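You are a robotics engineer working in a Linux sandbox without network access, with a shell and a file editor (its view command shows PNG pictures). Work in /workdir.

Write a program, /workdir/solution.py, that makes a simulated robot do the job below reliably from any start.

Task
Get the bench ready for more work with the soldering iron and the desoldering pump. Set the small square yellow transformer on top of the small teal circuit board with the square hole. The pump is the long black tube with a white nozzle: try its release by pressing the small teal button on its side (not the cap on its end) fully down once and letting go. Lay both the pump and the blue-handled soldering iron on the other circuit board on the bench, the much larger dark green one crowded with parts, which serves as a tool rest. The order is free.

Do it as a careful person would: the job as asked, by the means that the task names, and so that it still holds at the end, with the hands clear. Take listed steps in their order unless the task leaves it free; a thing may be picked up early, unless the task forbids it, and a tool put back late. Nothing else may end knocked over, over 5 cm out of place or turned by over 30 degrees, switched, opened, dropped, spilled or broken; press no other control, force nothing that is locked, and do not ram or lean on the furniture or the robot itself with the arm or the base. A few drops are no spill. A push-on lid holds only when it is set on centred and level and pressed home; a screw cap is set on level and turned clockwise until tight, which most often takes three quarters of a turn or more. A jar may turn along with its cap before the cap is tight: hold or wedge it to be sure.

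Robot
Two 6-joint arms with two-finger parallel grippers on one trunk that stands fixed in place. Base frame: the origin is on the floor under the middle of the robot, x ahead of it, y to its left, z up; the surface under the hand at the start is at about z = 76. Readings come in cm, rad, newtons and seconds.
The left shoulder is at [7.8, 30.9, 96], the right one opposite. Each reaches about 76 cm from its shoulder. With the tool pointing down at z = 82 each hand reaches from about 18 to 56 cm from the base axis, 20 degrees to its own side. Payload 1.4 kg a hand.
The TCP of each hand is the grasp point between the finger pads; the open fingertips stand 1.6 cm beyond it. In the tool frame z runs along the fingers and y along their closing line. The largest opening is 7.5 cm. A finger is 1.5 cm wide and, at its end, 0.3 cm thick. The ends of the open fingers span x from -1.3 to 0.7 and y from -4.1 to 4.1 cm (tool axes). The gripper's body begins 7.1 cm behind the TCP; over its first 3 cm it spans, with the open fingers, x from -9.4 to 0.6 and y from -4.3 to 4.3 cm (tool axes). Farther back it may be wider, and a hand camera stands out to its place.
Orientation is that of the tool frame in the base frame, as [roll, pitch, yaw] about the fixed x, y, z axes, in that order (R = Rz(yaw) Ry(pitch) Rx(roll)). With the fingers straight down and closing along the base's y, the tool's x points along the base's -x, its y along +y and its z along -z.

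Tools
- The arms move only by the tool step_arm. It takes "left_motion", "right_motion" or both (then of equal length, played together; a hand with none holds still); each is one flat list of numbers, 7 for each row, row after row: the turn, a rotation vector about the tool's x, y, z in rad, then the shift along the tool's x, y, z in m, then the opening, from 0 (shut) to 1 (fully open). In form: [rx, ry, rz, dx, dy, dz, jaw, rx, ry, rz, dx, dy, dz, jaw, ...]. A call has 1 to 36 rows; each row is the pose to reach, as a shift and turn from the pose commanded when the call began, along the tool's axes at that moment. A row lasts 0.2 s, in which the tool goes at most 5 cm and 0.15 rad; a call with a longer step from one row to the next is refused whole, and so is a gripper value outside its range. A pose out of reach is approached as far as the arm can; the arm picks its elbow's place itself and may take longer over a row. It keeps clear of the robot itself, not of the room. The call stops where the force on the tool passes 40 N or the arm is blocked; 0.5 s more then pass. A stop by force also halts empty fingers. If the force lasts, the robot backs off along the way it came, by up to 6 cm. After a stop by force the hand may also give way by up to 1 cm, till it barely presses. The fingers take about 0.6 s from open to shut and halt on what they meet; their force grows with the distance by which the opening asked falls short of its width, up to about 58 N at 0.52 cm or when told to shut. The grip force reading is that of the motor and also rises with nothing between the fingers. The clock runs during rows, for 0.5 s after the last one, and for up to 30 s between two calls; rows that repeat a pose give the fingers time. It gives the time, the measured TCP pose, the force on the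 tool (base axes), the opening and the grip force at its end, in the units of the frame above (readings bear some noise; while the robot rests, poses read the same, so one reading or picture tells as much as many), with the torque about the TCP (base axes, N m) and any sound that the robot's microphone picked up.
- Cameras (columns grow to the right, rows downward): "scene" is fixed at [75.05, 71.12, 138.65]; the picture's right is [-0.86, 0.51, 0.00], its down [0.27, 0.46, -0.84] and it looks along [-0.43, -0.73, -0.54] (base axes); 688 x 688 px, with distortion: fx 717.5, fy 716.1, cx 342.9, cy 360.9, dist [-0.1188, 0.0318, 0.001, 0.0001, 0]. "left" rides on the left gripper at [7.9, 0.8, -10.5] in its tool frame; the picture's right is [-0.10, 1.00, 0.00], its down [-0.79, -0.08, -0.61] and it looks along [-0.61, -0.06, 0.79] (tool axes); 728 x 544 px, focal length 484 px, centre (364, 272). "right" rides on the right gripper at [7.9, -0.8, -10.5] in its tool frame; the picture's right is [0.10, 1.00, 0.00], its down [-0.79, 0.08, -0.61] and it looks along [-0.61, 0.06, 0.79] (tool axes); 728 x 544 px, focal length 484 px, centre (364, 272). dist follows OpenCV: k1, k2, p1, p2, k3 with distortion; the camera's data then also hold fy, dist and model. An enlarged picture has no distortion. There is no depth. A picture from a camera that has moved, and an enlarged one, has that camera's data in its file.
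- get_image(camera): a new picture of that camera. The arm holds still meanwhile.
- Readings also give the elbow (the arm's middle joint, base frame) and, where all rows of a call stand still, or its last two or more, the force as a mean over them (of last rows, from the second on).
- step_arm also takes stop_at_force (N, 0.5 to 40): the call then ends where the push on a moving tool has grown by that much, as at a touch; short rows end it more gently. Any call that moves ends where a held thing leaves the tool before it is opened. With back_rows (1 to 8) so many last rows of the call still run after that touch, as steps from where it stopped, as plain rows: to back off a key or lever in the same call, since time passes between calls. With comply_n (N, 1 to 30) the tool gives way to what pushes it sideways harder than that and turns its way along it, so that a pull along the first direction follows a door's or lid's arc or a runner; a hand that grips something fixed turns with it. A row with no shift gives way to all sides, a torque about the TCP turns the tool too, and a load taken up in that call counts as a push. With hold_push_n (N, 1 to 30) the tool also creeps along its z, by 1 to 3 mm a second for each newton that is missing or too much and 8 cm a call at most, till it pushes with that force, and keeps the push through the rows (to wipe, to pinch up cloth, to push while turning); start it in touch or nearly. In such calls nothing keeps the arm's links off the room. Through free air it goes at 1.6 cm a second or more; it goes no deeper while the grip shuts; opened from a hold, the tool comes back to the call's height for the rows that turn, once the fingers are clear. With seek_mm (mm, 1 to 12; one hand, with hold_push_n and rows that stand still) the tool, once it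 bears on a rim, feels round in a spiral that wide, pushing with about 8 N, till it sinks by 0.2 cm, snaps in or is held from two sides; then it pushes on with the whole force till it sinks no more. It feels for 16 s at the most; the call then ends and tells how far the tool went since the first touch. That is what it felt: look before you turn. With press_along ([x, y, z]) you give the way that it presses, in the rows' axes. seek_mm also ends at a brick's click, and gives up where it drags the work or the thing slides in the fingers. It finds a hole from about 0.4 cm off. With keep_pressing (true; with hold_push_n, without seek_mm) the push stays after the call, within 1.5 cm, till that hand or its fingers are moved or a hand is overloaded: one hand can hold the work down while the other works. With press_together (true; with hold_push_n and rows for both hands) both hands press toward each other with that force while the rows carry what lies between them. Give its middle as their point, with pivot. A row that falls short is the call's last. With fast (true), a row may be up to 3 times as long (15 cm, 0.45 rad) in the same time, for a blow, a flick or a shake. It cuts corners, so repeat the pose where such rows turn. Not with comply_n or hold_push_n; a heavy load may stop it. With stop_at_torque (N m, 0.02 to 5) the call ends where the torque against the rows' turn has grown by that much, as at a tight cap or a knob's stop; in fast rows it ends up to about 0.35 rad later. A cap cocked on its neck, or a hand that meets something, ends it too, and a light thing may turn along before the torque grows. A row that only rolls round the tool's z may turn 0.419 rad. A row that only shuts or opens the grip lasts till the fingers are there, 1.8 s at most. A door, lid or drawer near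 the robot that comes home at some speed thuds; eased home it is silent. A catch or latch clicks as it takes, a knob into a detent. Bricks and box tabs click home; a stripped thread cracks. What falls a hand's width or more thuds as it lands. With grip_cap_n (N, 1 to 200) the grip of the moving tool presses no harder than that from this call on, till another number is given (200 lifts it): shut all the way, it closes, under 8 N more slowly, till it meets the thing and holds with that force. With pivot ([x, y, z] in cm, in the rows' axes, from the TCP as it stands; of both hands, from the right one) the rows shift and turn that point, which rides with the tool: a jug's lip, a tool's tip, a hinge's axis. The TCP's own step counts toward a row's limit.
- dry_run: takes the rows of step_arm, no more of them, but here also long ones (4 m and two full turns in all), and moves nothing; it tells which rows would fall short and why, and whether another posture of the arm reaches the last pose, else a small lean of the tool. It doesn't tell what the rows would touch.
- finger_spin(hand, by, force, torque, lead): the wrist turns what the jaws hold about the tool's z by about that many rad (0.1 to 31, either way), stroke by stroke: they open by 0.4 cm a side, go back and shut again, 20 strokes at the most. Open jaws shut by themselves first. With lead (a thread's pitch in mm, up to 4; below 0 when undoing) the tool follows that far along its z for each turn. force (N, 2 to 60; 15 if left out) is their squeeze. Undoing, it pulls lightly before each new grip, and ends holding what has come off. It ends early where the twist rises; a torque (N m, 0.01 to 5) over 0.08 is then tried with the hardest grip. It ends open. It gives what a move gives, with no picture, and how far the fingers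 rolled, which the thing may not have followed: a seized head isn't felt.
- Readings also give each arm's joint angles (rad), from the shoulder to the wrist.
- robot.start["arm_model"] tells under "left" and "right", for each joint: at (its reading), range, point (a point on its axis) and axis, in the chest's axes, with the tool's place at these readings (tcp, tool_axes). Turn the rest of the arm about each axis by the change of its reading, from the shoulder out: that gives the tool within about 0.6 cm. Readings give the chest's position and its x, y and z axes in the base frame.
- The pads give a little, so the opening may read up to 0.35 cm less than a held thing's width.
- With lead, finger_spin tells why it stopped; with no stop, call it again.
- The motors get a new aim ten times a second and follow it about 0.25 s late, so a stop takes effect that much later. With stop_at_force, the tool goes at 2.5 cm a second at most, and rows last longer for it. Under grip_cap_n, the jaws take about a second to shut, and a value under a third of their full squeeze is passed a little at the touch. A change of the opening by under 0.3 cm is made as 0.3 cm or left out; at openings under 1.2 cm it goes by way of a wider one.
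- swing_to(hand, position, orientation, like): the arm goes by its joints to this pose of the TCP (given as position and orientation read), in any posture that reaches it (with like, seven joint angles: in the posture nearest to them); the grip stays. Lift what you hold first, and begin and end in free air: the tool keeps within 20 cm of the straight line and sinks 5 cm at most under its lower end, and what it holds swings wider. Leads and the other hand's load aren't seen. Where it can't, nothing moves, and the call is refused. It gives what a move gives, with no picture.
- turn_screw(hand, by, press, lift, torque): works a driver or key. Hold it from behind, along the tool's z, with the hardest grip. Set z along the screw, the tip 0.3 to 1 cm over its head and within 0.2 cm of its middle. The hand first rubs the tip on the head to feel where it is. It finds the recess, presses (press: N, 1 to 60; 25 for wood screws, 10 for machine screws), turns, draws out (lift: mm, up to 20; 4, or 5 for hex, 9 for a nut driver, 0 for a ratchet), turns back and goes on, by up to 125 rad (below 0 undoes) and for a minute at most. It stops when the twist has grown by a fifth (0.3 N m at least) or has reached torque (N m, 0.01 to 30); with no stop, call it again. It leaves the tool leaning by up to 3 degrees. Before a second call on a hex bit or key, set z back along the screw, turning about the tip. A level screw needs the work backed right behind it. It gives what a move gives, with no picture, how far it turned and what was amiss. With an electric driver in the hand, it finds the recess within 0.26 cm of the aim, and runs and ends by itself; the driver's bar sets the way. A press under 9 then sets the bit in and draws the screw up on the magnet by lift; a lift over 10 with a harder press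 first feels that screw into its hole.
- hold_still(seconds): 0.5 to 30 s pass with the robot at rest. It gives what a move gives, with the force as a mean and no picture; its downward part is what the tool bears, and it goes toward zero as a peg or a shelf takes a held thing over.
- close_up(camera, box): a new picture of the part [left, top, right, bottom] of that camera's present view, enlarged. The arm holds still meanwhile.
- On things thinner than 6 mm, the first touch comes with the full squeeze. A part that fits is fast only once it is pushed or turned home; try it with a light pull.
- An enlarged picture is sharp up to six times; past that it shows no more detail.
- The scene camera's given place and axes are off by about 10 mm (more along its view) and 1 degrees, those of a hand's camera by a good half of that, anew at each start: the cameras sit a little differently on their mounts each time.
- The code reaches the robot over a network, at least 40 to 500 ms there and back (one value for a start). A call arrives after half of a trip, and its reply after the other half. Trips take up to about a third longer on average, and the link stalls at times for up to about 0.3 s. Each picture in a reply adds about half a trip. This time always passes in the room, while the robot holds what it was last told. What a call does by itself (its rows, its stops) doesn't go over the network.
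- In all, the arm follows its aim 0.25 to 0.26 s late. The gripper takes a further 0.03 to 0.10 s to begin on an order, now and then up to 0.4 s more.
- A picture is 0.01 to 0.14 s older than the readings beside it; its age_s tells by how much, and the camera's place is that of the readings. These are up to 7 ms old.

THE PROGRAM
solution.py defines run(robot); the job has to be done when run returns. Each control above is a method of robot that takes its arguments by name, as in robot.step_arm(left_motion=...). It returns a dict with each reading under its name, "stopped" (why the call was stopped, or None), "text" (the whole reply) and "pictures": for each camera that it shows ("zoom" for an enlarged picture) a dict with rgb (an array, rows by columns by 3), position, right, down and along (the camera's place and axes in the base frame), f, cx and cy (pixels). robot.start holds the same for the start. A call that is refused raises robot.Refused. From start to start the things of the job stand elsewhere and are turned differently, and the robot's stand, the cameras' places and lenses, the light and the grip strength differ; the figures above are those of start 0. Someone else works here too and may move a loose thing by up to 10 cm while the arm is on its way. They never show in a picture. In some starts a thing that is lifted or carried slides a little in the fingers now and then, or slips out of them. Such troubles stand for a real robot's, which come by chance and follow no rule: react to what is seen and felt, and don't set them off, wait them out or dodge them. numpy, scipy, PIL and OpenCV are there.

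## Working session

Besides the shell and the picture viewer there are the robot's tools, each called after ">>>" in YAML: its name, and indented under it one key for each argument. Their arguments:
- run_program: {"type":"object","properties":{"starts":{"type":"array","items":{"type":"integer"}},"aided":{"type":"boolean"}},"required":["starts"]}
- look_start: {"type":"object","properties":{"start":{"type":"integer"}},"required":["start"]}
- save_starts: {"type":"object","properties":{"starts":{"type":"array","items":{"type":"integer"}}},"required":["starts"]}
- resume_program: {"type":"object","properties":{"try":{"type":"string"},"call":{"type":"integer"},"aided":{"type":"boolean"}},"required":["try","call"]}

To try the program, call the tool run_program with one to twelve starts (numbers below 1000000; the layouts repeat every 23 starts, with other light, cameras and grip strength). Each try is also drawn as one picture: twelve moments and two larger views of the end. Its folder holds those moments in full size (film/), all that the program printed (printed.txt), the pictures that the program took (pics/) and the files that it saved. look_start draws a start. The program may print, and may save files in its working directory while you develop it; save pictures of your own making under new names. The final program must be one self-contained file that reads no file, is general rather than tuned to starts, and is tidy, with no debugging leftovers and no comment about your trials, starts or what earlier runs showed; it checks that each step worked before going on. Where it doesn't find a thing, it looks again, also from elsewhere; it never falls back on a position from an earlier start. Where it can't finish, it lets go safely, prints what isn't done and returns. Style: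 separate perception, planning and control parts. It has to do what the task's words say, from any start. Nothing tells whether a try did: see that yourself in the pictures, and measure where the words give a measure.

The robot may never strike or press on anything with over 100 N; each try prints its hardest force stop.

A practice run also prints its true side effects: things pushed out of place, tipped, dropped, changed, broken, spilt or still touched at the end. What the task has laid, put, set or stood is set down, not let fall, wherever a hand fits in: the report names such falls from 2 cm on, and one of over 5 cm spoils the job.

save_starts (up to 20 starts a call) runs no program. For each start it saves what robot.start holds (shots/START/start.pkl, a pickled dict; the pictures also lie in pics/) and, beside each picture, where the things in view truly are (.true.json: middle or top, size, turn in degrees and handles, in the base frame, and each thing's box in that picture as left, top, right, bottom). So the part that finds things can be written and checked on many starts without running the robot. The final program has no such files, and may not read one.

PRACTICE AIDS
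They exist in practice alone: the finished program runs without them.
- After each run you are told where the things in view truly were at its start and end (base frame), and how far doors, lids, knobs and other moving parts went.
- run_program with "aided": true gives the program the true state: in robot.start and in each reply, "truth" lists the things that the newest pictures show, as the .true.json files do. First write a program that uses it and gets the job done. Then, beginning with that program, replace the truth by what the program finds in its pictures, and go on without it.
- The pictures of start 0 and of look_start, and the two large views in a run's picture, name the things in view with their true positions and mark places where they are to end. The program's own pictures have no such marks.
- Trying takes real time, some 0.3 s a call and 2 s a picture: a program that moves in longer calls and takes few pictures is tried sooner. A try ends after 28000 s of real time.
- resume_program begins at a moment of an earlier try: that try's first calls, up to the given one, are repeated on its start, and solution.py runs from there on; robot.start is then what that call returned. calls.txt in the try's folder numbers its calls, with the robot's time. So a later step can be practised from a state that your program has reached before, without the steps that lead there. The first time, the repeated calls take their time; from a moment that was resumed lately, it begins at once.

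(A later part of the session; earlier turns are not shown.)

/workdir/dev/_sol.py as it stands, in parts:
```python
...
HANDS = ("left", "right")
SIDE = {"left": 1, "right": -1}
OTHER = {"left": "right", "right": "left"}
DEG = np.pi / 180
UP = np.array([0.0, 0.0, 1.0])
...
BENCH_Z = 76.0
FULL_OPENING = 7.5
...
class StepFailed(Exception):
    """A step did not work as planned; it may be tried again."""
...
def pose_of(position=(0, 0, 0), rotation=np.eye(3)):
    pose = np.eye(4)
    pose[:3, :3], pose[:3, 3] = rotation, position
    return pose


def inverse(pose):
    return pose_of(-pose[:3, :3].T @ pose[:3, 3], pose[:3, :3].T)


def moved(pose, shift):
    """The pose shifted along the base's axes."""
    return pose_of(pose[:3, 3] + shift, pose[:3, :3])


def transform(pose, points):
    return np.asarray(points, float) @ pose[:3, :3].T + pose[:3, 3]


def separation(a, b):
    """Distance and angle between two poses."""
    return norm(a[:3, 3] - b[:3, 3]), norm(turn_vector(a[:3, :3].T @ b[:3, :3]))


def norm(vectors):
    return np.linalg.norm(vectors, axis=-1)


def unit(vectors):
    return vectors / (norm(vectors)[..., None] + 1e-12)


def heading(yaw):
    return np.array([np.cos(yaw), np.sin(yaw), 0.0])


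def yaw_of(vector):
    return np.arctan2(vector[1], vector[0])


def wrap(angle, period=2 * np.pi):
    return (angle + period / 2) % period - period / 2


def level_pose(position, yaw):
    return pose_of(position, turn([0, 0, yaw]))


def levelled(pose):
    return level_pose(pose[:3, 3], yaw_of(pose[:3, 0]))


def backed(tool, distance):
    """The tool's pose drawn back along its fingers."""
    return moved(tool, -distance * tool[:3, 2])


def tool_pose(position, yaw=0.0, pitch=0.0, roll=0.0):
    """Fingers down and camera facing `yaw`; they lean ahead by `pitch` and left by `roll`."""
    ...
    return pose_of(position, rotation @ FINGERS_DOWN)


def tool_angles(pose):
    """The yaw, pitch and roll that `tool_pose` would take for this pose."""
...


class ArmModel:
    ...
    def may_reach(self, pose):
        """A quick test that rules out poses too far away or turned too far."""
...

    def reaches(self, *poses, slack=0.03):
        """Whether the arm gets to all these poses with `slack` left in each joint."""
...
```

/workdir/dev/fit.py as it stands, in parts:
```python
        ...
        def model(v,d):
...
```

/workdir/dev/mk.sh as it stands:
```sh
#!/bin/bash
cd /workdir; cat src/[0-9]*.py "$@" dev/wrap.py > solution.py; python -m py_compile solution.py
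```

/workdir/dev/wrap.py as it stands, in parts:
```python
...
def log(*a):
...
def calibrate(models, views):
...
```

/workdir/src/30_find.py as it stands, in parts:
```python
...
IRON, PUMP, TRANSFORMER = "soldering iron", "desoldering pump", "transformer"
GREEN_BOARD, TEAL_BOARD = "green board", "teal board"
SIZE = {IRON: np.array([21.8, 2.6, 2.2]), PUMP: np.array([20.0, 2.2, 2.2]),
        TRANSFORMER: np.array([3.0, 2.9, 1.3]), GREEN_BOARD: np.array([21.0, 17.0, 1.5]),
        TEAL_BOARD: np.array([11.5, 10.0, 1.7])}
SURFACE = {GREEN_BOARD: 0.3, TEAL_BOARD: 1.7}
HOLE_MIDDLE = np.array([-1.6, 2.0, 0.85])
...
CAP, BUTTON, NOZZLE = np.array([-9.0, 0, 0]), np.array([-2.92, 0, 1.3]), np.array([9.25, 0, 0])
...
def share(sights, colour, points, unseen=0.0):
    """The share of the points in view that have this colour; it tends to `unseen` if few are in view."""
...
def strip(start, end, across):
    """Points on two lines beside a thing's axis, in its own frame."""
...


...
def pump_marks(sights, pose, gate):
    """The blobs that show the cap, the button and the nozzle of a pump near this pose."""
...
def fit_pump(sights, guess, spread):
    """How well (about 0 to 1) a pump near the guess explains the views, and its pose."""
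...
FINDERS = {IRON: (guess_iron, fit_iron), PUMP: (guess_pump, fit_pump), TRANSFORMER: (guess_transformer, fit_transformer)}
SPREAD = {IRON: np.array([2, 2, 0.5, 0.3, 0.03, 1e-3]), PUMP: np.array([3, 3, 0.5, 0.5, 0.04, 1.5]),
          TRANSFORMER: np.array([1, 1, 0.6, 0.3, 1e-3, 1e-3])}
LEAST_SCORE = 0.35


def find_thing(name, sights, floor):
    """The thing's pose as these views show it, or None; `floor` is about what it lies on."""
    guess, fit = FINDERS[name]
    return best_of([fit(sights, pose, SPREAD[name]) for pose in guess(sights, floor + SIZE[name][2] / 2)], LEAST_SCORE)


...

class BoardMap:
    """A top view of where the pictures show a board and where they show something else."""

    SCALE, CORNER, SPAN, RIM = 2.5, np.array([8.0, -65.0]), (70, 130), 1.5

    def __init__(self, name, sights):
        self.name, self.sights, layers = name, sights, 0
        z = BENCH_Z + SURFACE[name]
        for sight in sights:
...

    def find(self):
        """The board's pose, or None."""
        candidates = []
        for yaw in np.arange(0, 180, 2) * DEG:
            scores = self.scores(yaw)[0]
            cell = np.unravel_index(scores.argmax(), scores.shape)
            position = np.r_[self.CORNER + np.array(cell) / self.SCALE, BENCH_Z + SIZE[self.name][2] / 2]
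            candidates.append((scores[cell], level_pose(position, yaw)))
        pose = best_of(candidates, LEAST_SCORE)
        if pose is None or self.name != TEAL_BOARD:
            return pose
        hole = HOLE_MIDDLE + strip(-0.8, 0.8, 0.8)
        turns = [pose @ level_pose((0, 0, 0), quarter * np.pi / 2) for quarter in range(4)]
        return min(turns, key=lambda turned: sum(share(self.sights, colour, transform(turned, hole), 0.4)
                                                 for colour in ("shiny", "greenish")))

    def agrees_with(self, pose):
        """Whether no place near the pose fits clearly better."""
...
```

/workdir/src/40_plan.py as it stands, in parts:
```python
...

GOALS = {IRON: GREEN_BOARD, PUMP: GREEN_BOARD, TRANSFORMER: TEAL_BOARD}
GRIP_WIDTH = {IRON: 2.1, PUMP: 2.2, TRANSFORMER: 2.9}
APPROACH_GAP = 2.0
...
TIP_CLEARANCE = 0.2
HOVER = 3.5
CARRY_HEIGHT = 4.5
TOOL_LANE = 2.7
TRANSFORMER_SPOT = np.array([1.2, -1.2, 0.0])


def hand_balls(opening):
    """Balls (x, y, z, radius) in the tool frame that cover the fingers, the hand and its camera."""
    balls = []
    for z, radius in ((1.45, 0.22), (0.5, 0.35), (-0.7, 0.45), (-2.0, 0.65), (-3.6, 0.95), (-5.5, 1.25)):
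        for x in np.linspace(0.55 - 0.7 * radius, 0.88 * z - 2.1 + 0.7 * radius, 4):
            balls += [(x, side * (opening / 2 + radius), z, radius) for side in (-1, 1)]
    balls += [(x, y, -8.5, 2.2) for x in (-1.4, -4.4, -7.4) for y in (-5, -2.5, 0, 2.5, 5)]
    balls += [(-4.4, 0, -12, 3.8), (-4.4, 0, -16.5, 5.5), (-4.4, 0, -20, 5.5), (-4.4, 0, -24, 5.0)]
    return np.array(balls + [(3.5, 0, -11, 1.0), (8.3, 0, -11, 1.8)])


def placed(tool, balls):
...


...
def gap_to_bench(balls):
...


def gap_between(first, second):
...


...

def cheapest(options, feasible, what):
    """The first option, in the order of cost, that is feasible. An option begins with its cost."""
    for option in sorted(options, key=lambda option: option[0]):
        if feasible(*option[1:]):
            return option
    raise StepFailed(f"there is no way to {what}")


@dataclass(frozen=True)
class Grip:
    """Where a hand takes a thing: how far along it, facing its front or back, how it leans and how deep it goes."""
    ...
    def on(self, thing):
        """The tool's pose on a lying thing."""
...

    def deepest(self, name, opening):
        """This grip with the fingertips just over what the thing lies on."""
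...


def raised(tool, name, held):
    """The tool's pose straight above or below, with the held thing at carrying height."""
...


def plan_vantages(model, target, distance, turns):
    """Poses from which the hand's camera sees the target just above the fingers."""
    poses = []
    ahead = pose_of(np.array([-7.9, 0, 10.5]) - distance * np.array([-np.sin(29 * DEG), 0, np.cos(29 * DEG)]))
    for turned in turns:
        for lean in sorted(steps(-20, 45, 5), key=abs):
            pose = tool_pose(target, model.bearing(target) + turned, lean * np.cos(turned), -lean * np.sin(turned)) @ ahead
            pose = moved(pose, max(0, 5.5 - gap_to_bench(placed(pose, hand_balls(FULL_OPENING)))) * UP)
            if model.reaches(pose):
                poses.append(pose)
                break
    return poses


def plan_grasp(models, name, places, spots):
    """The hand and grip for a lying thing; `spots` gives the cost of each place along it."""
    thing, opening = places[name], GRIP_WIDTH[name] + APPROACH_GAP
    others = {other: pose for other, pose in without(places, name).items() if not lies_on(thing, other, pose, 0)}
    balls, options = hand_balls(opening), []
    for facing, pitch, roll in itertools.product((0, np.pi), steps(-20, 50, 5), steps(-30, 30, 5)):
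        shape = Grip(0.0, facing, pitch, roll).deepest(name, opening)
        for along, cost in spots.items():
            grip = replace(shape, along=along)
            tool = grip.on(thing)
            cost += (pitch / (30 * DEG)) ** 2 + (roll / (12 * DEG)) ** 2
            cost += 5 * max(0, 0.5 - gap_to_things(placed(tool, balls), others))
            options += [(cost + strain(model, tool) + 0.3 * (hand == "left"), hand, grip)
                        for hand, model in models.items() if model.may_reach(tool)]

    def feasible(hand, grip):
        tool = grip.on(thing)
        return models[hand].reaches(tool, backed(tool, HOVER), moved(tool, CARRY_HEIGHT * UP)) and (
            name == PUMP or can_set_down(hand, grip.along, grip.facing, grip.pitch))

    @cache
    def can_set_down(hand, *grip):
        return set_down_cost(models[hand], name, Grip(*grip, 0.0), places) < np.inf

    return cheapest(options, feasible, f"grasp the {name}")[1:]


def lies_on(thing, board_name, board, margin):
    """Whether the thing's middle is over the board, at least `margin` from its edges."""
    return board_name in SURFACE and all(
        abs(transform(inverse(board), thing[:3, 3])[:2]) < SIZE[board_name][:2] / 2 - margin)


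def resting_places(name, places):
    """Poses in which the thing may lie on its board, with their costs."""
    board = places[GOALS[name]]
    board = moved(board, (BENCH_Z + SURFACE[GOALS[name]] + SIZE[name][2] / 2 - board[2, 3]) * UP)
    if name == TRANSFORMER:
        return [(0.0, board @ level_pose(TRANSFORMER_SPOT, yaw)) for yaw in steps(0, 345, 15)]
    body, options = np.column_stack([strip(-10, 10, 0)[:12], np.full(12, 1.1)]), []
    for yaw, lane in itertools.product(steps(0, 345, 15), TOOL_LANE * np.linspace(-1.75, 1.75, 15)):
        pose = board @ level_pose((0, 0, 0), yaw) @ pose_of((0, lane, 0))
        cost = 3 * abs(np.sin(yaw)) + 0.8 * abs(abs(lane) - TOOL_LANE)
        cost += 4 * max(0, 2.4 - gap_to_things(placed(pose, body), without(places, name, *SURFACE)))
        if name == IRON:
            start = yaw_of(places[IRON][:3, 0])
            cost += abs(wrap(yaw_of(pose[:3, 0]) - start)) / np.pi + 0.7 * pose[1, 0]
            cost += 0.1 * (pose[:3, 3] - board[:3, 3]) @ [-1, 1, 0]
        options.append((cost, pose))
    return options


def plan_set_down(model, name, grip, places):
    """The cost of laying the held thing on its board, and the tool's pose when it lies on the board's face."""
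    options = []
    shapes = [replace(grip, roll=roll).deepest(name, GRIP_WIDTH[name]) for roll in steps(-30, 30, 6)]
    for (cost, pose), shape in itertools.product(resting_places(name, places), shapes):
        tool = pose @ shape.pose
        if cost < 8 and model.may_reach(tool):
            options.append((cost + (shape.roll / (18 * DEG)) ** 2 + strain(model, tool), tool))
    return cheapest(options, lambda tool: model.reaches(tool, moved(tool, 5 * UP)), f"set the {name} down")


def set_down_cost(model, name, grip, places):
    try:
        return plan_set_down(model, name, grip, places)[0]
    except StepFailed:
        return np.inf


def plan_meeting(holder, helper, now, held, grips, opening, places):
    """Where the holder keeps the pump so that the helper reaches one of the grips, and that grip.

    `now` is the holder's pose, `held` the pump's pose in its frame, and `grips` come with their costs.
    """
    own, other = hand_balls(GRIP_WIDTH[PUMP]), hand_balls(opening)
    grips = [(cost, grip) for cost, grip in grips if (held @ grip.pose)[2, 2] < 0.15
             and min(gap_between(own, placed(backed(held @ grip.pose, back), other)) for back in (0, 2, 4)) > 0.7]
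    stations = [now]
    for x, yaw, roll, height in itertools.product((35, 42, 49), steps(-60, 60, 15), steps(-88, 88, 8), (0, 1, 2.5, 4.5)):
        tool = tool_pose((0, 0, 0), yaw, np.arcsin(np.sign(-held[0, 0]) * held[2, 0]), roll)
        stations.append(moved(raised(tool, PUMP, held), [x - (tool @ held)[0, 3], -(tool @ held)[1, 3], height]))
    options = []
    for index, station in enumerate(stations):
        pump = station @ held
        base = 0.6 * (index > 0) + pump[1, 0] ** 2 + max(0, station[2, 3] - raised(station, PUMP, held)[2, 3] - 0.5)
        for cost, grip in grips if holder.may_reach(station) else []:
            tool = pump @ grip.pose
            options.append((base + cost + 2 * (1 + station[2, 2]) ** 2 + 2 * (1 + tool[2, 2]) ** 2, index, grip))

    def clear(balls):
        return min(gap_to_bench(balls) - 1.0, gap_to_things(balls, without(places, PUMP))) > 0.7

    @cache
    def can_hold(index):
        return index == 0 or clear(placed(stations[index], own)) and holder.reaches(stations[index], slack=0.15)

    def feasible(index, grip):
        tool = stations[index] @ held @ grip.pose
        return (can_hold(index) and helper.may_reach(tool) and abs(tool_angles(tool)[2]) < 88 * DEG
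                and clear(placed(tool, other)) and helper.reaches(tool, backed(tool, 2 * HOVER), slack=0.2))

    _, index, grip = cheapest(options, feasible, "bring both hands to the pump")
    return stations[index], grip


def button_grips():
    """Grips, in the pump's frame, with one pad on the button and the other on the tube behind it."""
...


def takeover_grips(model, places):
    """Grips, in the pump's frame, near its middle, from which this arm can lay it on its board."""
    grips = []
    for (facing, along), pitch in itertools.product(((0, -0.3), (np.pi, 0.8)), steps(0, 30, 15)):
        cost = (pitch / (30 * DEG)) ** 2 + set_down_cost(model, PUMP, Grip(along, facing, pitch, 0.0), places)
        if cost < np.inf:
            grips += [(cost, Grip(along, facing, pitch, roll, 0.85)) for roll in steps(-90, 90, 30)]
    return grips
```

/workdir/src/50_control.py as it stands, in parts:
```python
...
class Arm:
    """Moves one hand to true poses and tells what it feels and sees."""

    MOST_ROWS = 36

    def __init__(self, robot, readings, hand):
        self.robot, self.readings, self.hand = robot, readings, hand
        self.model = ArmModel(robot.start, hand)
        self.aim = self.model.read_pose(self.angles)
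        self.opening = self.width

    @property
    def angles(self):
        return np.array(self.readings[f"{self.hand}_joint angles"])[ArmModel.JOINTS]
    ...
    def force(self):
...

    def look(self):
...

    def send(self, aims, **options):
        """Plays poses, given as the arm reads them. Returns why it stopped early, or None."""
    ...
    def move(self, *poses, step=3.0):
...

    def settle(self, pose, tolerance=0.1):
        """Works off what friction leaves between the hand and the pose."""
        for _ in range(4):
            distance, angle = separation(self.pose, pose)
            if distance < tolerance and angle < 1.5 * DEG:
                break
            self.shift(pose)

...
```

```bash
cd /workdir && python - <<'E'
s=open('src/40_plan.py').read()
a=s.index('def cheapest('); b=s.index('@dataclass(frozen')
s=s[:a]+'''def cheapest(options, surcharge, what):
    """The best option, led by its whole cost. Options begin with a first cost, to which `surcharge` adds."""
    best = (np.inf,)
    for cost, *option in sorted(options, key=lambda option: option[0]):
        if cost >= best[0]:
            break
        best = min(best, (cost + surcharge(*option), *option), key=lambda option: option[0])
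    if best[0] == np.inf:
        raise StepFailed(f"there is no way to {what}")
    return best


def only_if(condition):
    return 0.0 if condition else np.inf


def cost_of(plan, *arguments):
    try:
        return plan(*arguments)[0]
    except StepFailed:
        return np.inf


'''+s[b:]
a=s.index('    def feasible(hand, grip):'); b=s.index('def lies_on(')
s=s[:a]+'''    @cache
    def next_step(hand, grip):
        if not to_press:
            return cost_of(plan_set_down, models[hand], name, grip, places)
        held = inverse(grip.on(thing)) @ thing
        return cost_of(plan_meeting, models, hand, None, held, button_grips(), places)

    def surcharge(hand, grip):
        tool = grip.on(thing)
        if not models[hand].reaches(tool, backed(tool, HOVER), moved(tool, CARRY_HEIGHT * UP)):
            return np.inf
        usual = Grip(min(spots, key=spots.get), grip.facing, 0.0 if to_press else grip.pitch, 0.0)
        return max(0, next_step(hand, usual) - 1.0)

    return cheapest(options, surcharge, f"grasp the {name}")[1:]


'''+s[b:]
s=s.replace("def plan_grasp(models, name, places, spots):","def plan_grasp(models, name, places, spots, to_press):")
a=s.index('def set_down_cost('); b=s.index('def plan_meeting(')
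s=s[:a]+s[b:]
s=s.replace('lambda tool: model.reaches(tool, moved(tool, 5 * UP)),','lambda tool: only_if(model.reaches(tool, moved(tool, 5 * UP))),')
s=s.replace('''def plan_meeting(holder, helper, now, held, grips, opening, places):
    """Where the holder keeps the pump so that the helper reaches one of the grips, and that grip.

    `now` is the holder's pose, `held` the pump's pose in its frame, and `grips` come with their costs.
    """
    own, other = hand_balls(GRIP_WIDTH[PUMP]), hand_balls(opening)
''','''def plan_meeting(models, hand, now, held, grips, places):
    """The cost, the pose in which this hand holds the pump out to the other, and the other's grip.

    `now` is a pose that the hand may keep, `held` the pump's pose in its frame; `grips` come with their costs.
    """
    holder, helper = models[hand], models[OTHER[hand]]
    own, other = hand_balls(GRIP_WIDTH[PUMP]), hand_balls(MEETING_OPENING)
''')
s=s.replace("    stations = [now]\n","    stations = [] if now is None else [now]\n")
s=s.replace("0.6 * (index > 0)","0.6 * (station is not now)")
s=s.replace("        return index == 0 or clear(","        return clear(")
s=s.replace('''    def feasible(index, grip):
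        tool = stations[index] @ held @ grip.pose
        return (can_hold(index) and helper.may_reach(tool) and abs(tool_angles(tool)[2]) < 88 * DEG
                and clear(placed(tool, other)) and helper.reaches(tool, backed(tool, 2 * HOVER), slack=0.2))

    _, index, grip = cheapest(options, feasible, "bring both hands to the pump")
    return stations[index], grip
''','''    def surcharge(index, grip):
        tool = stations[index] @ held @ grip.pose
        return only_if(can_hold(index) and clear(placed(tool, other))
                       and helper.reaches(tool, backed(tool, 2 * HOVER), slack=0.2))

    cost, index, grip = cheapest(options, surcharge, "bring both hands to the pump")
    return cost, stations[index], grip
''')
s=s.replace('''            options.append((base + cost + 2 * (1''','''            if tool[2, 2] < 0 and helper.may_reach(tool):
                options.append((base + cost + 2 * (1''')
s=s.replace("set_down_cost(model, PUMP,","cost_of(plan_set_down, model, PUMP,")
s=s.replace("(35, 42, 49)","(45, 40, 50)").replace("HOVER = 3.5\n","HOVER = 3.5\nMEETING_OPENING = 5.0\n")
open('src/40_plan.py','w').write(s)
s=open('src/50_control.py').read()
a=s.index('    def settle(')
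s=s[:a]+'''    def settle(self, pose, tolerance=0.12):
        """Works off what friction leaves between the hand and the pose. Returns the distance that is left."""
        for _ in range(4):
            distance, angle = separation(self.pose, pose)
            if distance < tolerance and angle < 1.5 * DEG or self.force[2] > self.TOUCH_FORCE:
                break
            self.shift(pose)
        return separation(self.pose, pose)[0]

    def travel(self, pose):
        """Takes the empty hand to a pose in free air, drawing it up first if it is low."""
        self.move(*plan_rise(self.pose), pose)

    def lower(self, most):
        """Goes down in small steps until something bears the hand. Tells whether anything did."""
        heights, step = [self.pose[2, 3]], 0.25
        while len(heights) * step < most + 2:
            stopped = self.send([moved(self.aim, -step * UP)])
            heights.append(self.pose[2, 3])
            stalled = len(heights) > 4 and heights[-4] - heights[-1] < step and self.force[2] > 0
            if stopped or stalled or self.force[2] > self.TOUCH_FORCE:
                self.send([moved(self.aim, 2 * step * UP)])
                return True
        return False

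    def open(self, opening):
        if opening != self.opening:
            self.opening = opening
            self.send([self.aim] * 2)

    def shut(self, force):
        self.opening = 0.0
        self.send([self.aim] * 6, grip_cap_n=force)

    @property
    def holds(self):
        return self.opening == 0 and self.width > 0.9

    def let_go(self):
        """Opens the fingers just enough, and draws them clear before opening farther."""
        width, pose = self.width, self.pose
        self.open(width + 0.9)
        self.shift(backed(pose, 1.2), step=0.4)
        self.open(width + 2.5)
        self.move(backed(pose, HOVER + 1), step=1.0)


'''
s=s.replace("    MOST_ROWS = 36\n","    MOST_ROWS = 36\n    TOUCH_FORCE = 9.0\n")
open('src/50_control.py','w').write(s)
s=open('src/40_plan.py').read()
s=s.replace('''def plan_vantages(''','''def plan_rise(tool):
    """The pose, if one is needed, that brings a low hand to travelling height."""
    low = TRAVEL_HEIGHT - gap_to_bench(placed(tool, hand_balls(FULL_OPENING)))
    return [moved(backed(tool, low / 2), low * (1 + tool[2, 2] / 2) * UP)] if low > 0.5 else []


def plan_vantages(''')
s=s.replace("max(0, 5.5 - gap_to_bench","max(0, TRAVEL_HEIGHT - gap_to_bench").replace("CARRY_HEIGHT = 4.5\n","CARRY_HEIGHT = 4.5\nTRAVEL_HEIGHT = 6.0\n")
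open('src/40_plan.py','w').write(s)
E
cat > src/60_task.py <<'E'
# ----------------------------------------------------------------------------------------------
# The job
# ----------------------------------------------------------------------------------------------

# Poses of the left hand (x, y, z, and yaw, pitch, roll in degrees); the right one mirrors them.
REST = (26, 34, 96, 0, 0, 0)
SURVEY = [(30, 12, 95, 0, 0, 0), (38, 5, 90, -10, 5, 0), (50, 12, 87, -15, 22, 0), (38, 14, 87, -75, 0, 0),
          (40, 12, 86, 0, 5, -35), (40, 18, 84, 0, 0, 15), (40, 20, 88, 60, 0, 0), (32, 24, 86, -10, -18, 0), REST]
# Where along each thing the fingers may take it, with costs: clear of the wheel, the hot end and the button.
GRIP_SPOTS = {IRON: {0.3: 0.0, 1.0: 0.3, -0.7: 0.3, -2.2: 0.8}, PUMP: {1.0: 0.0, 2.5: 0.3, 4.0: 0.6, 5.5: 1.0},
              TRANSFORMER: {0.0: 0.0}}
HOLDING_SPOTS = {4.8: 0.0, 5.6: 0.4, 4.0: 0.6}
GRIP_FORCE = {IRON: 35, PUMP: 40, TRANSFORMER: 20}
BUTTON_FORCE = 40
TRIES = 5


def stance(hand, x, y, z, yaw, pitch, roll):
    return tool_pose((x, SIDE[hand] * y, z), SIDE[hand] * yaw * DEG, pitch * DEG, SIDE[hand] * roll * DEG)


class Job:
    def __init__(self, robot):
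        readings = dict(robot.start)
        self.failures = (StepFailed, robot.Refused)
        self.arms = {hand: Arm(robot, readings, hand) for hand in HANDS}
        self.models = {hand: arm.model for hand, arm in self.arms.items()}
        self.places = {}
        self.in_place = dict.fromkeys(GOALS, False)
        self.pressed = False

    # Looking

    def rest(self, hand):
        arm, pose = self.arms[hand], stance(hand, *REST)
        if separation(arm.pose, pose)[0] > 5:
            arm.travel(pose)

    def use(self, hand):
        """This hand's arm, with the other one out of its way."""
        self.rest(OTHER[hand])
        return self.arms[hand]

    def look_from(self, hand, poses):
        arm, sights = self.use(hand), []
        for pose in poses:
            arm.travel(pose)
            arm.open(FULL_OPENING)
            sights.append(arm.look())
        return sights

    def survey(self):
        return [sight for hand in HANDS for sight in self.look_from(hand, [stance(hand, *pose) for pose in SURVEY])]

    def prepare(self):
        sights = self.survey()
        calibrate(self.models, [sight.view for sight in sights])
        for name in SIZE:
            self.note(name, sights, least=0.1)

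    def note(self, name, sights, least=LEAST_SCORE):
        """Keeps the thing's pose if these views show it. Tells whether they do."""
        pose = BoardMap(name, sights).find(least) if name in SURFACE else find_thing(name, sights, self.places, least)
        if pose is not None:
            self.places[name] = pose
        return pose is not None

    def locate(self, name):
        """Finds the thing afresh from close by, searching the bench if need be. Returns the views."""
        for attempt in range(4):
            if name in self.places:
                target = self.places[name][:3, 3]
                hand = "left" if target[1] > 0 else "right"
                turns = (np.array([-50, 0, 50]) + (0, 20, -20, 35)[attempt]) * DEG
                distance = 22 + SIZE[name][:2].sum() / 6 + attempt
                sights = self.look_from(hand, plan_vantages(self.models[hand], target, distance, turns))
                if self.note(name, sights):
                    if norm(self.places[name][:3, 3] - target) < 3:
                        return sights
                    continue
                if attempt == 0 and self.note(name, sights, least=0.1):
                    continue
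            self.note(name, self.survey(), least=0.1)
        raise StepFailed(f"the {name} is not to be found")

    def check(self, name):
        """Looks whether the thing lies on its board. Returns the views of the thing."""
        self.in_place[name] = False
        self.locate(GOALS[name])
        sights = self.locate(name)
        self.in_place[name] = is_in_place(name, self.places)
        return sights

    # Handling

    def pick(self, name, sights):
        """Grasps and lifts the thing. Returns the arm, its grip and the thing's pose in the tool frame."""
        to_press = name == PUMP and not self.pressed
        spots = {along: cost + 6 * cord_share(sights, name, self.places[name], along)
                 for along, cost in (HOLDING_SPOTS if to_press else GRIP_SPOTS[name]).items()}
        hand, grip = plan_grasp(self.models, name, self.places, spots, to_press)
        arm, width = self.use(hand), GRIP_WIDTH[name]
        hover = backed(grip.on(self.places[name]), HOVER)
        arm.travel((plan_rise(hover) or [hover])[0])
        arm.open(FULL_OPENING if abs(grip.roll) < 12 * DEG else width + APPROACH_GAP)
        arm.move(hover, step=1.5)
        self.confirm(name, arm.look())
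        arm.open(width + APPROACH_GAP)
        arm.move(grip.on(self.places[name]), step=0.7)
        arm.settle(grip.on(self.places[name]))
        self.confirm(name, arm.look())
        arm.open(width + 0.7)
        grip = grip.deepest(name, width + 0.4)
        if arm.settle(grip.on(self.places[name])) > 0.7:
            raise StepFailed(f"the fingers do not get down beside the {name}")
        arm.shut(GRIP_FORCE[name])
        held = inverse(arm.pose) @ self.places[name]
        held[1, 3] = 0.0
        self.feel(arm, name)
        arm.move(raised(grip.on(self.places[name]), name, held), step=0.8)
        self.feel(arm, name)
        return arm, grip, held

    def confirm(self, name, sight):
        """Makes sure that the thing still lies where the hand is about to take it."""
        pose = track_thing(name, sight, self.places[name])
        if pose is None or norm(pose[:3, 3] - self.places[name][:3, 3]) > 1.3:
            self.note(name, [sight])
            raise StepFailed(f"the {name} is no longer where it was seen")
        self.places[name] = pose

    @staticmethod
    def feel(arm, name):
        if abs(arm.width - GRIP_WIDTH[name] + 0.15) > 0.6:
            raise StepFailed(f"the fingers are {arm.width:.1f} cm apart and do not hold the {name}")

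    def set_down(self, arm, name, grip):
        """Carries the thing low over the bench to its board and lowers it until the board bears it."""
        board = GOALS[name]
        for _ in range(3):
            tool = plan_set_down(arm.model, name, grip, self.places)[1]
            above = moved(tool, (CARRY_HEIGHT - SURFACE[board]) * UP)
            arm.move(above, step=1.6)
            self.feel(arm, name)
            self.places[name] = levelled(tool @ inverse(grip.pose))
            sights = [arm.look()]
            if BoardMap(board, sights).agrees_with(self.places[board]):
                break
            for pose in plan_glances(arm.model, above):
                arm.move(pose, step=1.6)
                sights.append(arm.look())
            self.note(board, sights, least=0.2)
        arm.move(moved(tool, 2.0 * UP), step=0.7)
        if not arm.lower(4.0):
            raise StepFailed(f"nothing bears the {name}")
        arm.let_go()

    def meet(self, holder, held, grips):
        """Holds the pump out and puts the other hand's open fingers round it. Returns that grip and `held` anew."""
        helper = self.arms[OTHER[holder.hand]]
        for attempt in range(3):
            now = holder.pose if norm(helper.pose[:3, 3] - holder.pose[:3, 3]) < 20 else None
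            _, station, grip = plan_meeting(self.models, holder.hand, now, held, grips, self.places)
            if station is not now:
                self.use(holder.hand).move(station, step=1.6)
            self.feel(holder, PUMP)
            expected = self.places[PUMP] = holder.pose @ held
            sights = []
            for pose in plan_inspection(helper.model, expected @ grip.pose, expected):
                helper.move(pose, step=2.0)
                sights.append(helper.look())
            pump = measure_held_pump(sights, expected)
            if pump is None:
                raise StepFailed("the held pump's button is not seen")
            held = inverse(holder.pose) @ pump
            if hands_clear(holder.pose, pump @ grip.pose, 0.3):
                helper.open(MEETING_OPENING)
                helper.move(backed(pump @ grip.pose, HOVER), step=1.0)
                helper.settle(backed(pump @ grip.pose, HOVER), 0.3)
                helper.shift(pump @ grip.pose, step=0.6)
                if helper.settle(pump @ grip.pose) > 0.5:
                    raise StepFailed("the second hand does not get to the pump")
                self.feel(holder, PUMP)
                return grip, held
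        raise StepFailed("the hands are in each other's way")

    def press(self, holder, held):
        """Squeezes the release button down once with the other hand."""
        helper = self.arms[OTHER[holder.hand]]
        _, held = self.meet(holder, held, button_grips())
        helper.look()
        helper.shut(BUTTON_FORCE)
        helper.look()
        self.pressed = helper.width > holder.width + 0.08
        helper.open(MEETING_OPENING)
        helper.move(backed(helper.pose, HOVER + 1), step=0.8)
        if not self.pressed:
            raise StepFailed("the button was not between the fingers")
        return held

    def hand_over(self, holder, held):
        taker = self.arms[OTHER[holder.hand]]
        grip, _ = self.meet(holder, held, takeover_grips(taker.model, self.places))
        taker.shut(GRIP_FORCE[PUMP])
        self.feel(taker, PUMP)
        holder.open(MEETING_OPENING)
        holder.move(backed(holder.pose, 2 * HOVER), step=0.8)
        self.rest(holder.hand)
        self.feel(taker, PUMP)
        return taker, grip

    def bring(self, name, sights):
        arm, grip, held = self.pick(name, sights)
        if name == PUMP and not self.pressed:
            held = self.press(arm, held)
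        if name == PUMP and cost_of(plan_set_down, arm.model, name, grip, self.places) > 1.5 and arm.hand == "left":
            arm, grip = self.hand_over(arm, held)
        self.set_down(self.use(arm.hand), name, grip)

    def free_hands(self):
        """Takes an empty hand away, and sets down where it is what a hand still holds."""
        for arm in sorted(self.arms.values(), key=lambda arm: arm.holds):
            if arm.holds and not self.arms[OTHER[arm.hand]].holds:
                yaw, pitch, _ = tool_angles(arm.pose)
                upright = tool_pose(arm.pose[:3, 3], yaw, pitch)
                if arm.model.reaches(upright):
                    self.attempt(arm.move, upright)
                arm.lower(arm.pose[2, 3] - BENCH_Z)
            if arm.opening < FULL_OPENING:
                self.attempt(arm.let_go)
            self.attempt(self.rest, arm.hand)
            arm.open(FULL_OPENING)

    def attempt(self, step, *arguments):
        try:
            step(*arguments)
        except self.failures as trouble:
            print(f"Trouble: {trouble}")
            return False
        return True

    # The whole

    def see_to(self, name):
        """Looks at the thing and brings it to its board until it lies there. Tells whether it was left alone."""
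        for tries in range(TRIES + 1):
            try:
                sights = self.check(name)
                if tries == TRIES or self.in_place[name] and (self.pressed or name != PUMP):
                    return tries == 0
                self.in_place[name] = False
                self.bring(name, sights)
            except self.failures as trouble:
                print(f"Trouble: {trouble}")
                self.free_hands()
        return False

    def work(self):
        if self.attempt(self.prepare) or self.attempt(self.prepare):
            for _ in range(3):
                if all([self.see_to(name) for name in GOALS]):
                    break
        self.free_hands()
        left = [f"the {name} is not on the {board}" for name, board in GOALS.items() if not self.in_place[name]]
        left += [] if self.pressed else ["the pump's release is not tried"]
        print("Not done: " + "; ".join(left) if left else "The job is done.")


def run(robot):
    Job(robot).work()
E
python - <<'E'
s=open('/workdir/src/30_find.py').read()
a=s.index('def find_thing('); b=s.index('class BoardMap')
s=s[:a]+'''def lies_on(thing, board_name, board, margin=0.0):
    """Whether the thing's middle is over the board, at least `margin` from its edges."""
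    return board_name in SURFACE and all(
        abs(transform(inverse(board), thing[:3, 3])[:2]) < SIZE[board_name][:2] / 2 - margin)


def find_thing(name, sights, places, least):
    """The thing's pose as these views show it, on the bench or on a board, or None."""
    guess, fit = FINDERS[name]
    guesses = [pose for floor in (0.1, 1.4) for pose in guess(sights, BENCH_Z + floor + SIZE[name][2] / 2)]
    pose = best_of([fit(sights, pose, SPREAD[name]) for pose in guesses], least)
    if pose is not None and pose[2, 3] < BENCH_Z + SIZE[name][2] / 2 + 0.8 and not any(
            lies_on(pose, other, place) for other, place in places.items()):
        lying = moved(pose, (BENCH_Z + 0.1 + SIZE[name][2] / 2 - pose[2, 3]) * UP)
        pose = fit(sights, lying, SPREAD[name] * [1, 1, BENCH_TRUST[name], 1, 1, 1])[1]
    return pose


def track_thing(name, sight, pose):
    """The thing's pose in one view, if it still lies within about a centimetre of `pose`, or None."""
    seen = best_of([FINDERS[name][1]([sight], pose, SPREAD[name] * [1, 1, 0.03, 0.2, 0.1, 0.2])], LEAST_SCORE)
    if seen is None:
        return None
    turned = yaw_of(seen[:3, 0]) - yaw_of(pose[:3, 0])
    return seen @ level_pose((0, 0, 0), wrap(turned, np.pi / 2) - turned)


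def measure_held_pump(sights, expected):
    """The pose of the pump in the other hand, or None if its button is not seen."""
    pose = fit_pump(sights, expected, np.array([0.6, 0.6, 0.6, 0.05, 0.05, 0.5]))[1]
    return pose if sum(index == 1 for index, *_ in pump_marks(sights, pose, 0.3)) >= 2 else None


def cord_share(sights, name, pose, along):
    """How much of the places where the fingers would come down beside the thing is taken by the black cord."""
    side = SIZE[name][1] / 2
    spots = np.vstack([strip(along - 1, along + 1, side + gap) for gap in (0.5, 0.9)])
    steepest = max(sights, key=lambda sight: -abs(unit(sight.view.eye - pose[:3, 3]) @ levelled(pose)[:3, 1]))
    return share([steepest], "dark", transform(levelled(pose), spots))


def is_in_place(name, places):
    pose, board = places[name], GOALS[name]
    ends = [pose @ pose_of((end * SIZE[name][0], 0, 0)) for end in (-0.33, 0.33)]
    return (lies_on(pose, board, places[board], 2.0) and all(lies_on(end, board, places[board]) for end in ends)
            and pose[2, 3] > BENCH_Z + SURFACE[board] + SIZE[name][2] / 2 - 0.6)


'''+s[b:]
s=s.replace("LEAST_SCORE = 0.35\n","BENCH_TRUST = {IRON: 0.05, PUMP: 0.3, TRANSFORMER: 0.02}\nLEAST_SCORE = 0.35\n")
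s=s.replace("    def find(self):","    def find(self, least):").replace("pose = best_of(candidates, LEAST_SCORE)","pose = best_of(candidates, least)")
s=s.replace("SURFACE = {GREEN","GOALS = {IRON: GREEN_BOARD, PUMP: GREEN_BOARD, TRANSFORMER: TEAL_BOARD}\nSURFACE = {GREEN")
open('/workdir/src/30_find.py','w').write(s)
s=open('/workdir/src/40_plan.py').read()
s=s.replace("GOALS = {IRON: GREEN_BOARD, PUMP: GREEN_BOARD, TRANSFORMER: TEAL_BOARD}\n","")
a=s.index('def lies_on('); b=s.index('def resting_places(')
s=s[:a]+s[b:]
s=s.replace('''def plan_grasp(''','''def plan_glances(model, tool):
    """Poses at the same height from which a loaded hand's camera sees the surroundings."""
    poses = [moved(tool, distance * heading(tool_angles(tool)[0] + way))
             for distance, way in ((9, 100 * DEG), (10, 180 * DEG), (9, 260 * DEG))]
    return [pose for pose in poses if model.reaches(pose)]


def plan_inspection(model, tool, pump):
    """Poses a little behind a grip on the held pump from which the camera sees its cap and its button."""
    ahead = np.sign(pump[:3, 0] @ tool[:3, 0]) * -pump[:3, 0]
    level = moved(tool, (transform(pump, BUTTON) - tool[:3, 3]) @ ahead * ahead)
    poses = [moved(backed(level, back), shift * ahead + rise * UP)
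             for back, shift, rise in ((7, -3, 6), (8, -4, 1), (5, -1, 0))]
    return [pose for pose in poses if model.reaches(pose)]


def plan_grasp(''')
s=s.replace('''def plan_meeting(''','''def hands_clear(holder, helper, gap):
    """Whether the helper's open hand comes to its pose without getting nearer than `gap` to the holder's."""
    own, other = placed(holder, hand_balls(GRIP_WIDTH[PUMP])), hand_balls(MEETING_OPENING)
    return min(gap_between(own, placed(backed(helper, back), other)) for back in (0, 2, 4)) > gap


def plan_meeting(''')
a=s.index("    grips = [(cost, grip) for cost, grip in grips if"); b=s.index("    stations = []")
s=s[:a]+'''    grips = [(cost, grip) for cost, grip in grips
             if (held @ grip.pose)[2, 2] < 0.15 and hands_clear(np.eye(4), held @ grip.pose, 0.7)]
'''+s[b:]
s=s.replace("def hand_balls(","@cache\ndef hand_balls(")
open('/workdir/src/40_plan.py','w').write(s)
E
cat >> dev/wrap.py <<'E'
_NAMES={IRON:'soldering iron',PUMP:'desoldering pump',TRANSFORMER:'small transformer',GREEN_BOARD:'wide green scrap board',TEAL_BOARD:'power circuit board'}
def _f(v):
    if isinstance(v, np.ndarray) and v.shape == (4, 4):
        return f'({v[0,3]:.2f},{v[1,3]:.2f},{v[2,3]:.2f}|y{yaw_of(v[:3,0])/DEG:.0f} e{np.arcsin(v[2,0])/DEG:.0f} r{np.arctan2(v[2,1],v[2,2])/DEG:.0f})'
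    if isinstance(v, Grip): return f'G({v.along:.1f},{v.facing/DEG:.0f},{v.pitch/DEG:.0f},{v.roll/DEG:.0f})'
    if isinstance(v, (tuple, list)): return '[' + ' '.join(map(_f, v)) + ']'
    if isinstance(v, float): return f'{v:.2f}'
    return str(v)
_SC = []
_bo = best_of
def best_of(c, l):
    _SC[:] = sorted([round(float(x[0]), 2) for x in c])[::-1][:1]; return _bo(c, l)
_depth = [0]
def _trace(owner, name, extra=None):
    f = getattr(owner, name) if owner else globals()[name]
    def g(*a, **k):
        _depth[0] += 1; t = time.process_time()
        try: r = f(*a, **k)
        finally: _depth[0] -= 1
        if _depth[0] == 0:
            n = next((x for x in a if isinstance(x, str) and x in _NAMES), PUMP if 'pump' in name else None)
            tr = SPY.truth.get(_NAMES.get(n)) if 'plan' not in name else None
            log(f'{SPY.n} {name}', n or '', _f(r), extra(a, r) if extra else '', _SC if 'plan' not in name else '', ('true', tr['centre'], tr['yaw']) if tr else '', f'{time.process_time()-t:.1f}s')
        return r
    if owner: setattr(owner, name, g)
    else: globals()[name] = g
for _n in ('plan_grasp', 'plan_set_down', 'plan_meeting', 'track_thing', 'measure_held_pump', 'is_in_place'): _trace(None, _n)
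_trace(Job, 'note', lambda a, r: _f(a[0].places.get(a[1])))
_trace(BoardMap, 'agrees_with')
_trace(Arm, 'settle'); _trace(Arm, 'lower', lambda a, r: _f(a[0].pose))
import builtins
def print(*a):
    log('PRINT', *a); builtins.print(SPY.n, *a)
E
dev/mk.sh
```

```text
(no output)
```

>>> run_program:
  starts: [2,0]
  aided: true

```text
start 2: the program crashed; ended at 3 s after 1 calls; force stops 0; side effects: none; picture: runs/007_start2/film.png
truly, at the start (base frame, cm): small transformer middle [37.6, 10.4, 76.6], turned 169.0 degrees; power circuit board middle [27.1, 12.5, 76.9], turned -94.0 degrees; pump release button middle [45.6, 21.1, 78.1], slid to -0.0 (shut 0.0, open 0.2); desoldering pump middle [45.8, 18.2, 77.1], turned -98.0 degrees; wide green scrap board middle [44.5, -15.6, 76.8], turned -94.0 degrees; soldering iron middle [57.3, 0.5, 77.1], turned -173.0 degrees; pump plunger middle [46.8, 25.8, 77.1], slid to -0.0 (shut 0.0, open 4.0); iron temperature wheel middle [63.3, 1.0, 77.6], turned to 25.0 degrees (shut -125.0, open 125.0); white solvent dish middle [59.0, -29.0, 77.7], turned -90.0 degrees; large screwdriver middle [71.0, 33.5, 77.1], turned -15.0 degrees; steel parts dish middle [67.0, -18.0, 77.0], turned -90.0 degrees
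truly, at the end (base frame, cm): small transformer middle [37.6, 10.4, 76.6], turned 169.0 degrees; power circuit board middle [27.1, 12.5, 76.9], turned -94.0 degrees; pump release button middle [45.6, 21.1, 78.1], slid to -0.0 (shut 0.0, open 0.2); desoldering pump middle [45.8, 18.2, 77.1], turned -98.0 degrees; wide green scrap board middle [44.5, -15.6, 76.8], turned -94.0 degrees; soldering iron middle [57.3, 0.5, 77.1], turned -173.0 degrees; pump plunger middle [46.8, 25.8, 77.1], slid to -0.0 (shut 0.0, open 4.0); white solvent dish middle [59.0, -29.0, 77.7], turned -90.0 degrees; large screwdriver middle [71.0, 33.5, 77.1], turned -15.0 degrees
truly, parts that move: pump release button slides from 0 (shut) to 2 (open) mm: -0 at the start, -0 to -0 on the way, -0 at the end; pump plunger slides from 0 (shut) to 40 (open) mm: -0 at the start, -0 to -0 on the way, -0 at the end; iron temperature wheel turns from -125 (shut) to 125 (open) degrees: 25 at the start, 25 to 25 on the way, 25 at the end
ights = self.survey()
  File "solution.py", line 1273, in survey
    return [sight for hand in HANDS for sight in self.look_from(hand, [stance(hand, *pose) for pose in SURVEY])]
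                                                 ~~~~~~~~~~~~~~^^^^^^^^^^^^^^^^^^^^^^^^^^^^^^^^^^^^^^^^^^^^^^^^
  File "solution.py", line 1265, in look_from
    arm, sights = self.use(hand), []
                  ~~~~~~~~^^^^^^
  File "solution.py", line 1261, in use
    self.rest(OTHER[hand])
    ~~~~~~~~~^^^^^^^^^^^^^
  File "solution.py", line 1257, in rest
    arm.travel(pose)
    ~~~~~~~~~~^^^^^^
  File "solution.py", line 1185, in travel
    self.move(*plan_rise(self.pose), pose)
    ~~~~~~~~~^^^^^^^^^^^^^^^^^^^^^^^^^^^^^
  File "solution.py", line 1165, in move
    stopped = self.send(aims[1:] + aims[-1:])
  File "solution.py", line 1146, in send
    reply = self.robot.step_arm(**{f"{self.hand}_motion": rows.tolist()}, **options)
  File "solution.py", line 1517, in step_arm
    log(f"   [{s.n}] t{rep['time']:.0f} {h[0]} rows{len(m)//7} jaw{m[-1]*7.5:.1f}", {k: v for k, v in kw.items() if 'motion' not in k} or '', np.array(rep[h + '_position']), 'F', np.array(rep[h + '_ft_force']), 'w', rep[h + '_width'], rep[h + '_gripper_force'], rep['stopped'] or '', rep.get('sound') or '', 'OOR' if 'out of reach' in rep['text'] else '')
    ~~~^^^^^^^^^^^^^^^^^^^^^^^^^^^^^^^^^^^^^^^^^^^^^^^^^^^^^^^^^^^^^^^^^^^^^^^^^^^^^^^^^^^^^^^^^^^^^^^^^^^^^^^^^^^^^^^^^^^^^^^^^^^^^^^^^^^^^^^^^^^^^^^^^^^^^^^^^^^^^^^^^^^^^^^^^^^^^^^^^^^^^^^^^^^^^^^^^^^^^^^^^^^^^^^^^^^^^^^^^^^^^^^^^^^^^^^^^^^^^^^^^^^^^^^^^^^^^^^^^^^^^^^^^^^^^^^^^^^^^^^^^^^^^^^^^^^^^^^^^^^^^^^^^^^^^^^^^^^^^^^^^^^^^^^^^^^^^^^^^^^^^^^^^^^^
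  File "solution.py", line 1498, in log
    print(*a, file=_LOGF, flush=True)
    ~~~~~^^^^^^^^^^^^^^^^^^^^^^^^^^^^
TypeError: print() got an unexpected keyword argument 'file'

During handling of the above exception, another exception occurred:

Traceback (most recent call last):
  File "solution.py", line 1537, in run
    log(traceback.format_exc()); print(traceback.format_exc()[-600:])
    ~~~^^^^^^^^^^^^^^^^^^^^^^^^
  File "solution.py", line 1498, in log
    print(*a, file=_LOGF, flush=True)
    ~~~~~^^^^^^^^^^^^^^^^^^^^^^^^^^^^
TypeError: print() got an unexpected keyword argument 'file'

start 0: the program crashed; ended at 2 s after 1 calls; force stops 0; side effects: none; picture: runs/007_start0/film.png
truly, at the start (base frame, cm): small transformer middle [38.5, 20.9, 76.6], turned 172.0 degrees; power circuit board middle [33.4, -4.3, 76.9], turned 88.0 degrees; pump release button middle [43.1, 6.1, 78.1], slid to -0.0 (shut 0.0, open 0.2); desoldering pump middle [43.8, 3.2, 77.1], turned -89.0 degrees; wide green scrap board middle [42.1, -36.6, 76.8], turned -95.0 degrees; soldering iron middle [54.3, -11.9, 77.1], turned 2.0 degrees; iron temperature wheel middle [48.3, -12.1, 77.6], turned to 25.0 degrees (shut -125.0, open 125.0); pump plunger middle [43.6, 10.9, 77.1], slid to -0.0 (shut 0.0, open 4.0); soldering iron cord middle [61.0, -1.2, 76.8]; white solvent dish middle [64.0, -39.0, 77.7], turned -90.0 degrees; steel parts dish middle [72.0, -28.0, 77.0], turned -90.0 degrees
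truly, at the end (base frame, cm): small transformer middle [38.5, 20.9, 76.6], turned 172.0 degrees; power circuit board middle [33.4, -4.3, 76.9], turned 88.0 degrees; pump release button middle [43.1, 6.1, 78.1], slid to -0.0 (shut 0.0, open 0.2); desoldering pump middle [43.8, 3.2, 77.1], turned -89.0 degrees; wide green scrap board middle [42.1, -36.6, 76.8], turned -95.0 degrees; soldering iron middle [54.3, -11.9, 77.1], turned 2.0 degrees; iron temperature wheel middle [48.3, -12.1, 77.6], turned to 25.0 degrees (shut -125.0, open 125.0); white solvent dish middle [64.0, -39.0, 77.7], turned -90.0 degrees; pump plunger middle [43.6, 10.9, 77.1], slid to -0.0 (shut 0.0, open 4.0)
truly, parts that move: pump release button slides from 0 (shut) to 2 (open) mm: -0 at the start, -0 to -0 on the way, -0 at the end; iron temperature wheel turns from -125 (shut) to 125 (open) degrees: 25 at the start, 25 to 25 on the way, 25 at the end; pump plunger slides from 0 (shut) to 40 (open) mm: -0 at the start, -0 to -0 on the way, -0 at the end
ights = self.survey()
  File "solution.py", line 1273, in survey
    return [sight for hand in HANDS for sight in self.look_from(hand, [stance(hand, *pose) for pose in SURVEY])]
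                                                 ~~~~~~~~~~~~~~^^^^^^^^^^^^^^^^^^^^^^^^^^^^^^^^^^^^^^^^^^^^^^^^
  File "solution.py", line 1265, in look_from
    arm, sights = self.use(hand), []
                  ~~~~~~~~^^^^^^
  File "solution.py", line 1261, in use
    self.rest(OTHER[hand])
    ~~~~~~~~~^^^^^^^^^^^^^
  File "solution.py", line 1257, in rest
    arm.travel(pose)
    ~~~~~~~~~~^^^^^^
  File "solution.py", line 1185, in travel
    self.move(*plan_rise(self.pose), pose)
    ~~~~~~~~~^^^^^^^^^^^^^^^^^^^^^^^^^^^^^
  File "solution.py", line 1165, in move
    stopped = self.send(aims[1:] + aims[-1:])
  File "solution.py", line 1146, in send
    reply = self.robot.step_arm(**{f"{self.hand}_motion": rows.tolist()}, **options)
  File "solution.py", line 1517, in step_arm
    log(f"   [{s.n}] t{rep['time']:.0f} {h[0]} rows{len(m)//7} jaw{m[-1]*7.5:.1f}", {k: v for k, v in kw.items() if 'motion' not in k} or '', np.array(rep[h + '_position']), 'F', np.array(rep[h + '_ft_force']), 'w', rep[h + '_width'], rep[h + '_gripper_force'], rep['stopped'] or '', rep.get('sound') or '', 'OOR' if 'out of reach' in rep['text'] else '')
    ~~~^^^^^^^^^^^^^^^^^^^^^^^^^^^^^^^^^^^^^^^^^^^^^^^^^^^^^^^^^^^^^^^^^^^^^^^^^^^^^^^^^^^^^^^^^^^^^^^^^^^^^^^^^^^^^^^^^^^^^^^^^^^^^^^^^^^^^^^^^^^^^^^^^^^^^^^^^^^^^^^^^^^^^^^^^^^^^^^^^^^^^^^^^^^^^^^^^^^^^^^^^^^^^^^^^^^^^^^^^^^^^^^^^^^^^^^^^^^^^^^^^^^^^^^^^^^^^^^^^^^^^^^^^^^^^^^^^^^^^^^^^^^^^^^^^^^^^^^^^^^^^^^^^^^^^^^^^^^^^^^^^^^^^^^^^^^^^^^^^^^^^^^^^^^^
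  File "solution.py", line 1498, in log
    print(*a, file=_LOGF, flush=True)
    ~~~~~^^^^^^^^^^^^^^^^^^^^^^^^^^^^
TypeError: print() got an unexpected keyword argument 'file'

During handling of the above exception, another exception occurred:

Traceback (most recent call last):
  File "solution.py", line 1537, in run
    log(traceback.format_exc()); print(traceback.format_exc()[-600:])
    ~~~^^^^^^^^^^^^^^^^^^^^^^^^
  File "solution.py", line 1498, in log
    print(*a, file=_LOGF, flush=True)
    ~~~~~^^^^^^^^^^^^^^^^^^^^^^^^^^^^
TypeError: print() got an unexpected keyword argument 'file'
```

```bash
cd /workdir && sed -i 's/    print(\*a, file=_LOGF, flush=True)/    builtins.print(*a, file=_LOGF, flush=True)/; s/print(traceback.format_exc()\[-600:\])/print(traceback.format_exc()[-200:])/' dev/wrap.py && dev/mk.sh && wc -l src/*
```

```text
  213 src/10_head.py
  213 src/20_camera.py
  403 src/30_find.py
  273 src/40_plan.py
  118 src/50_control.py
  270 src/60_task.py
 1490 total
```

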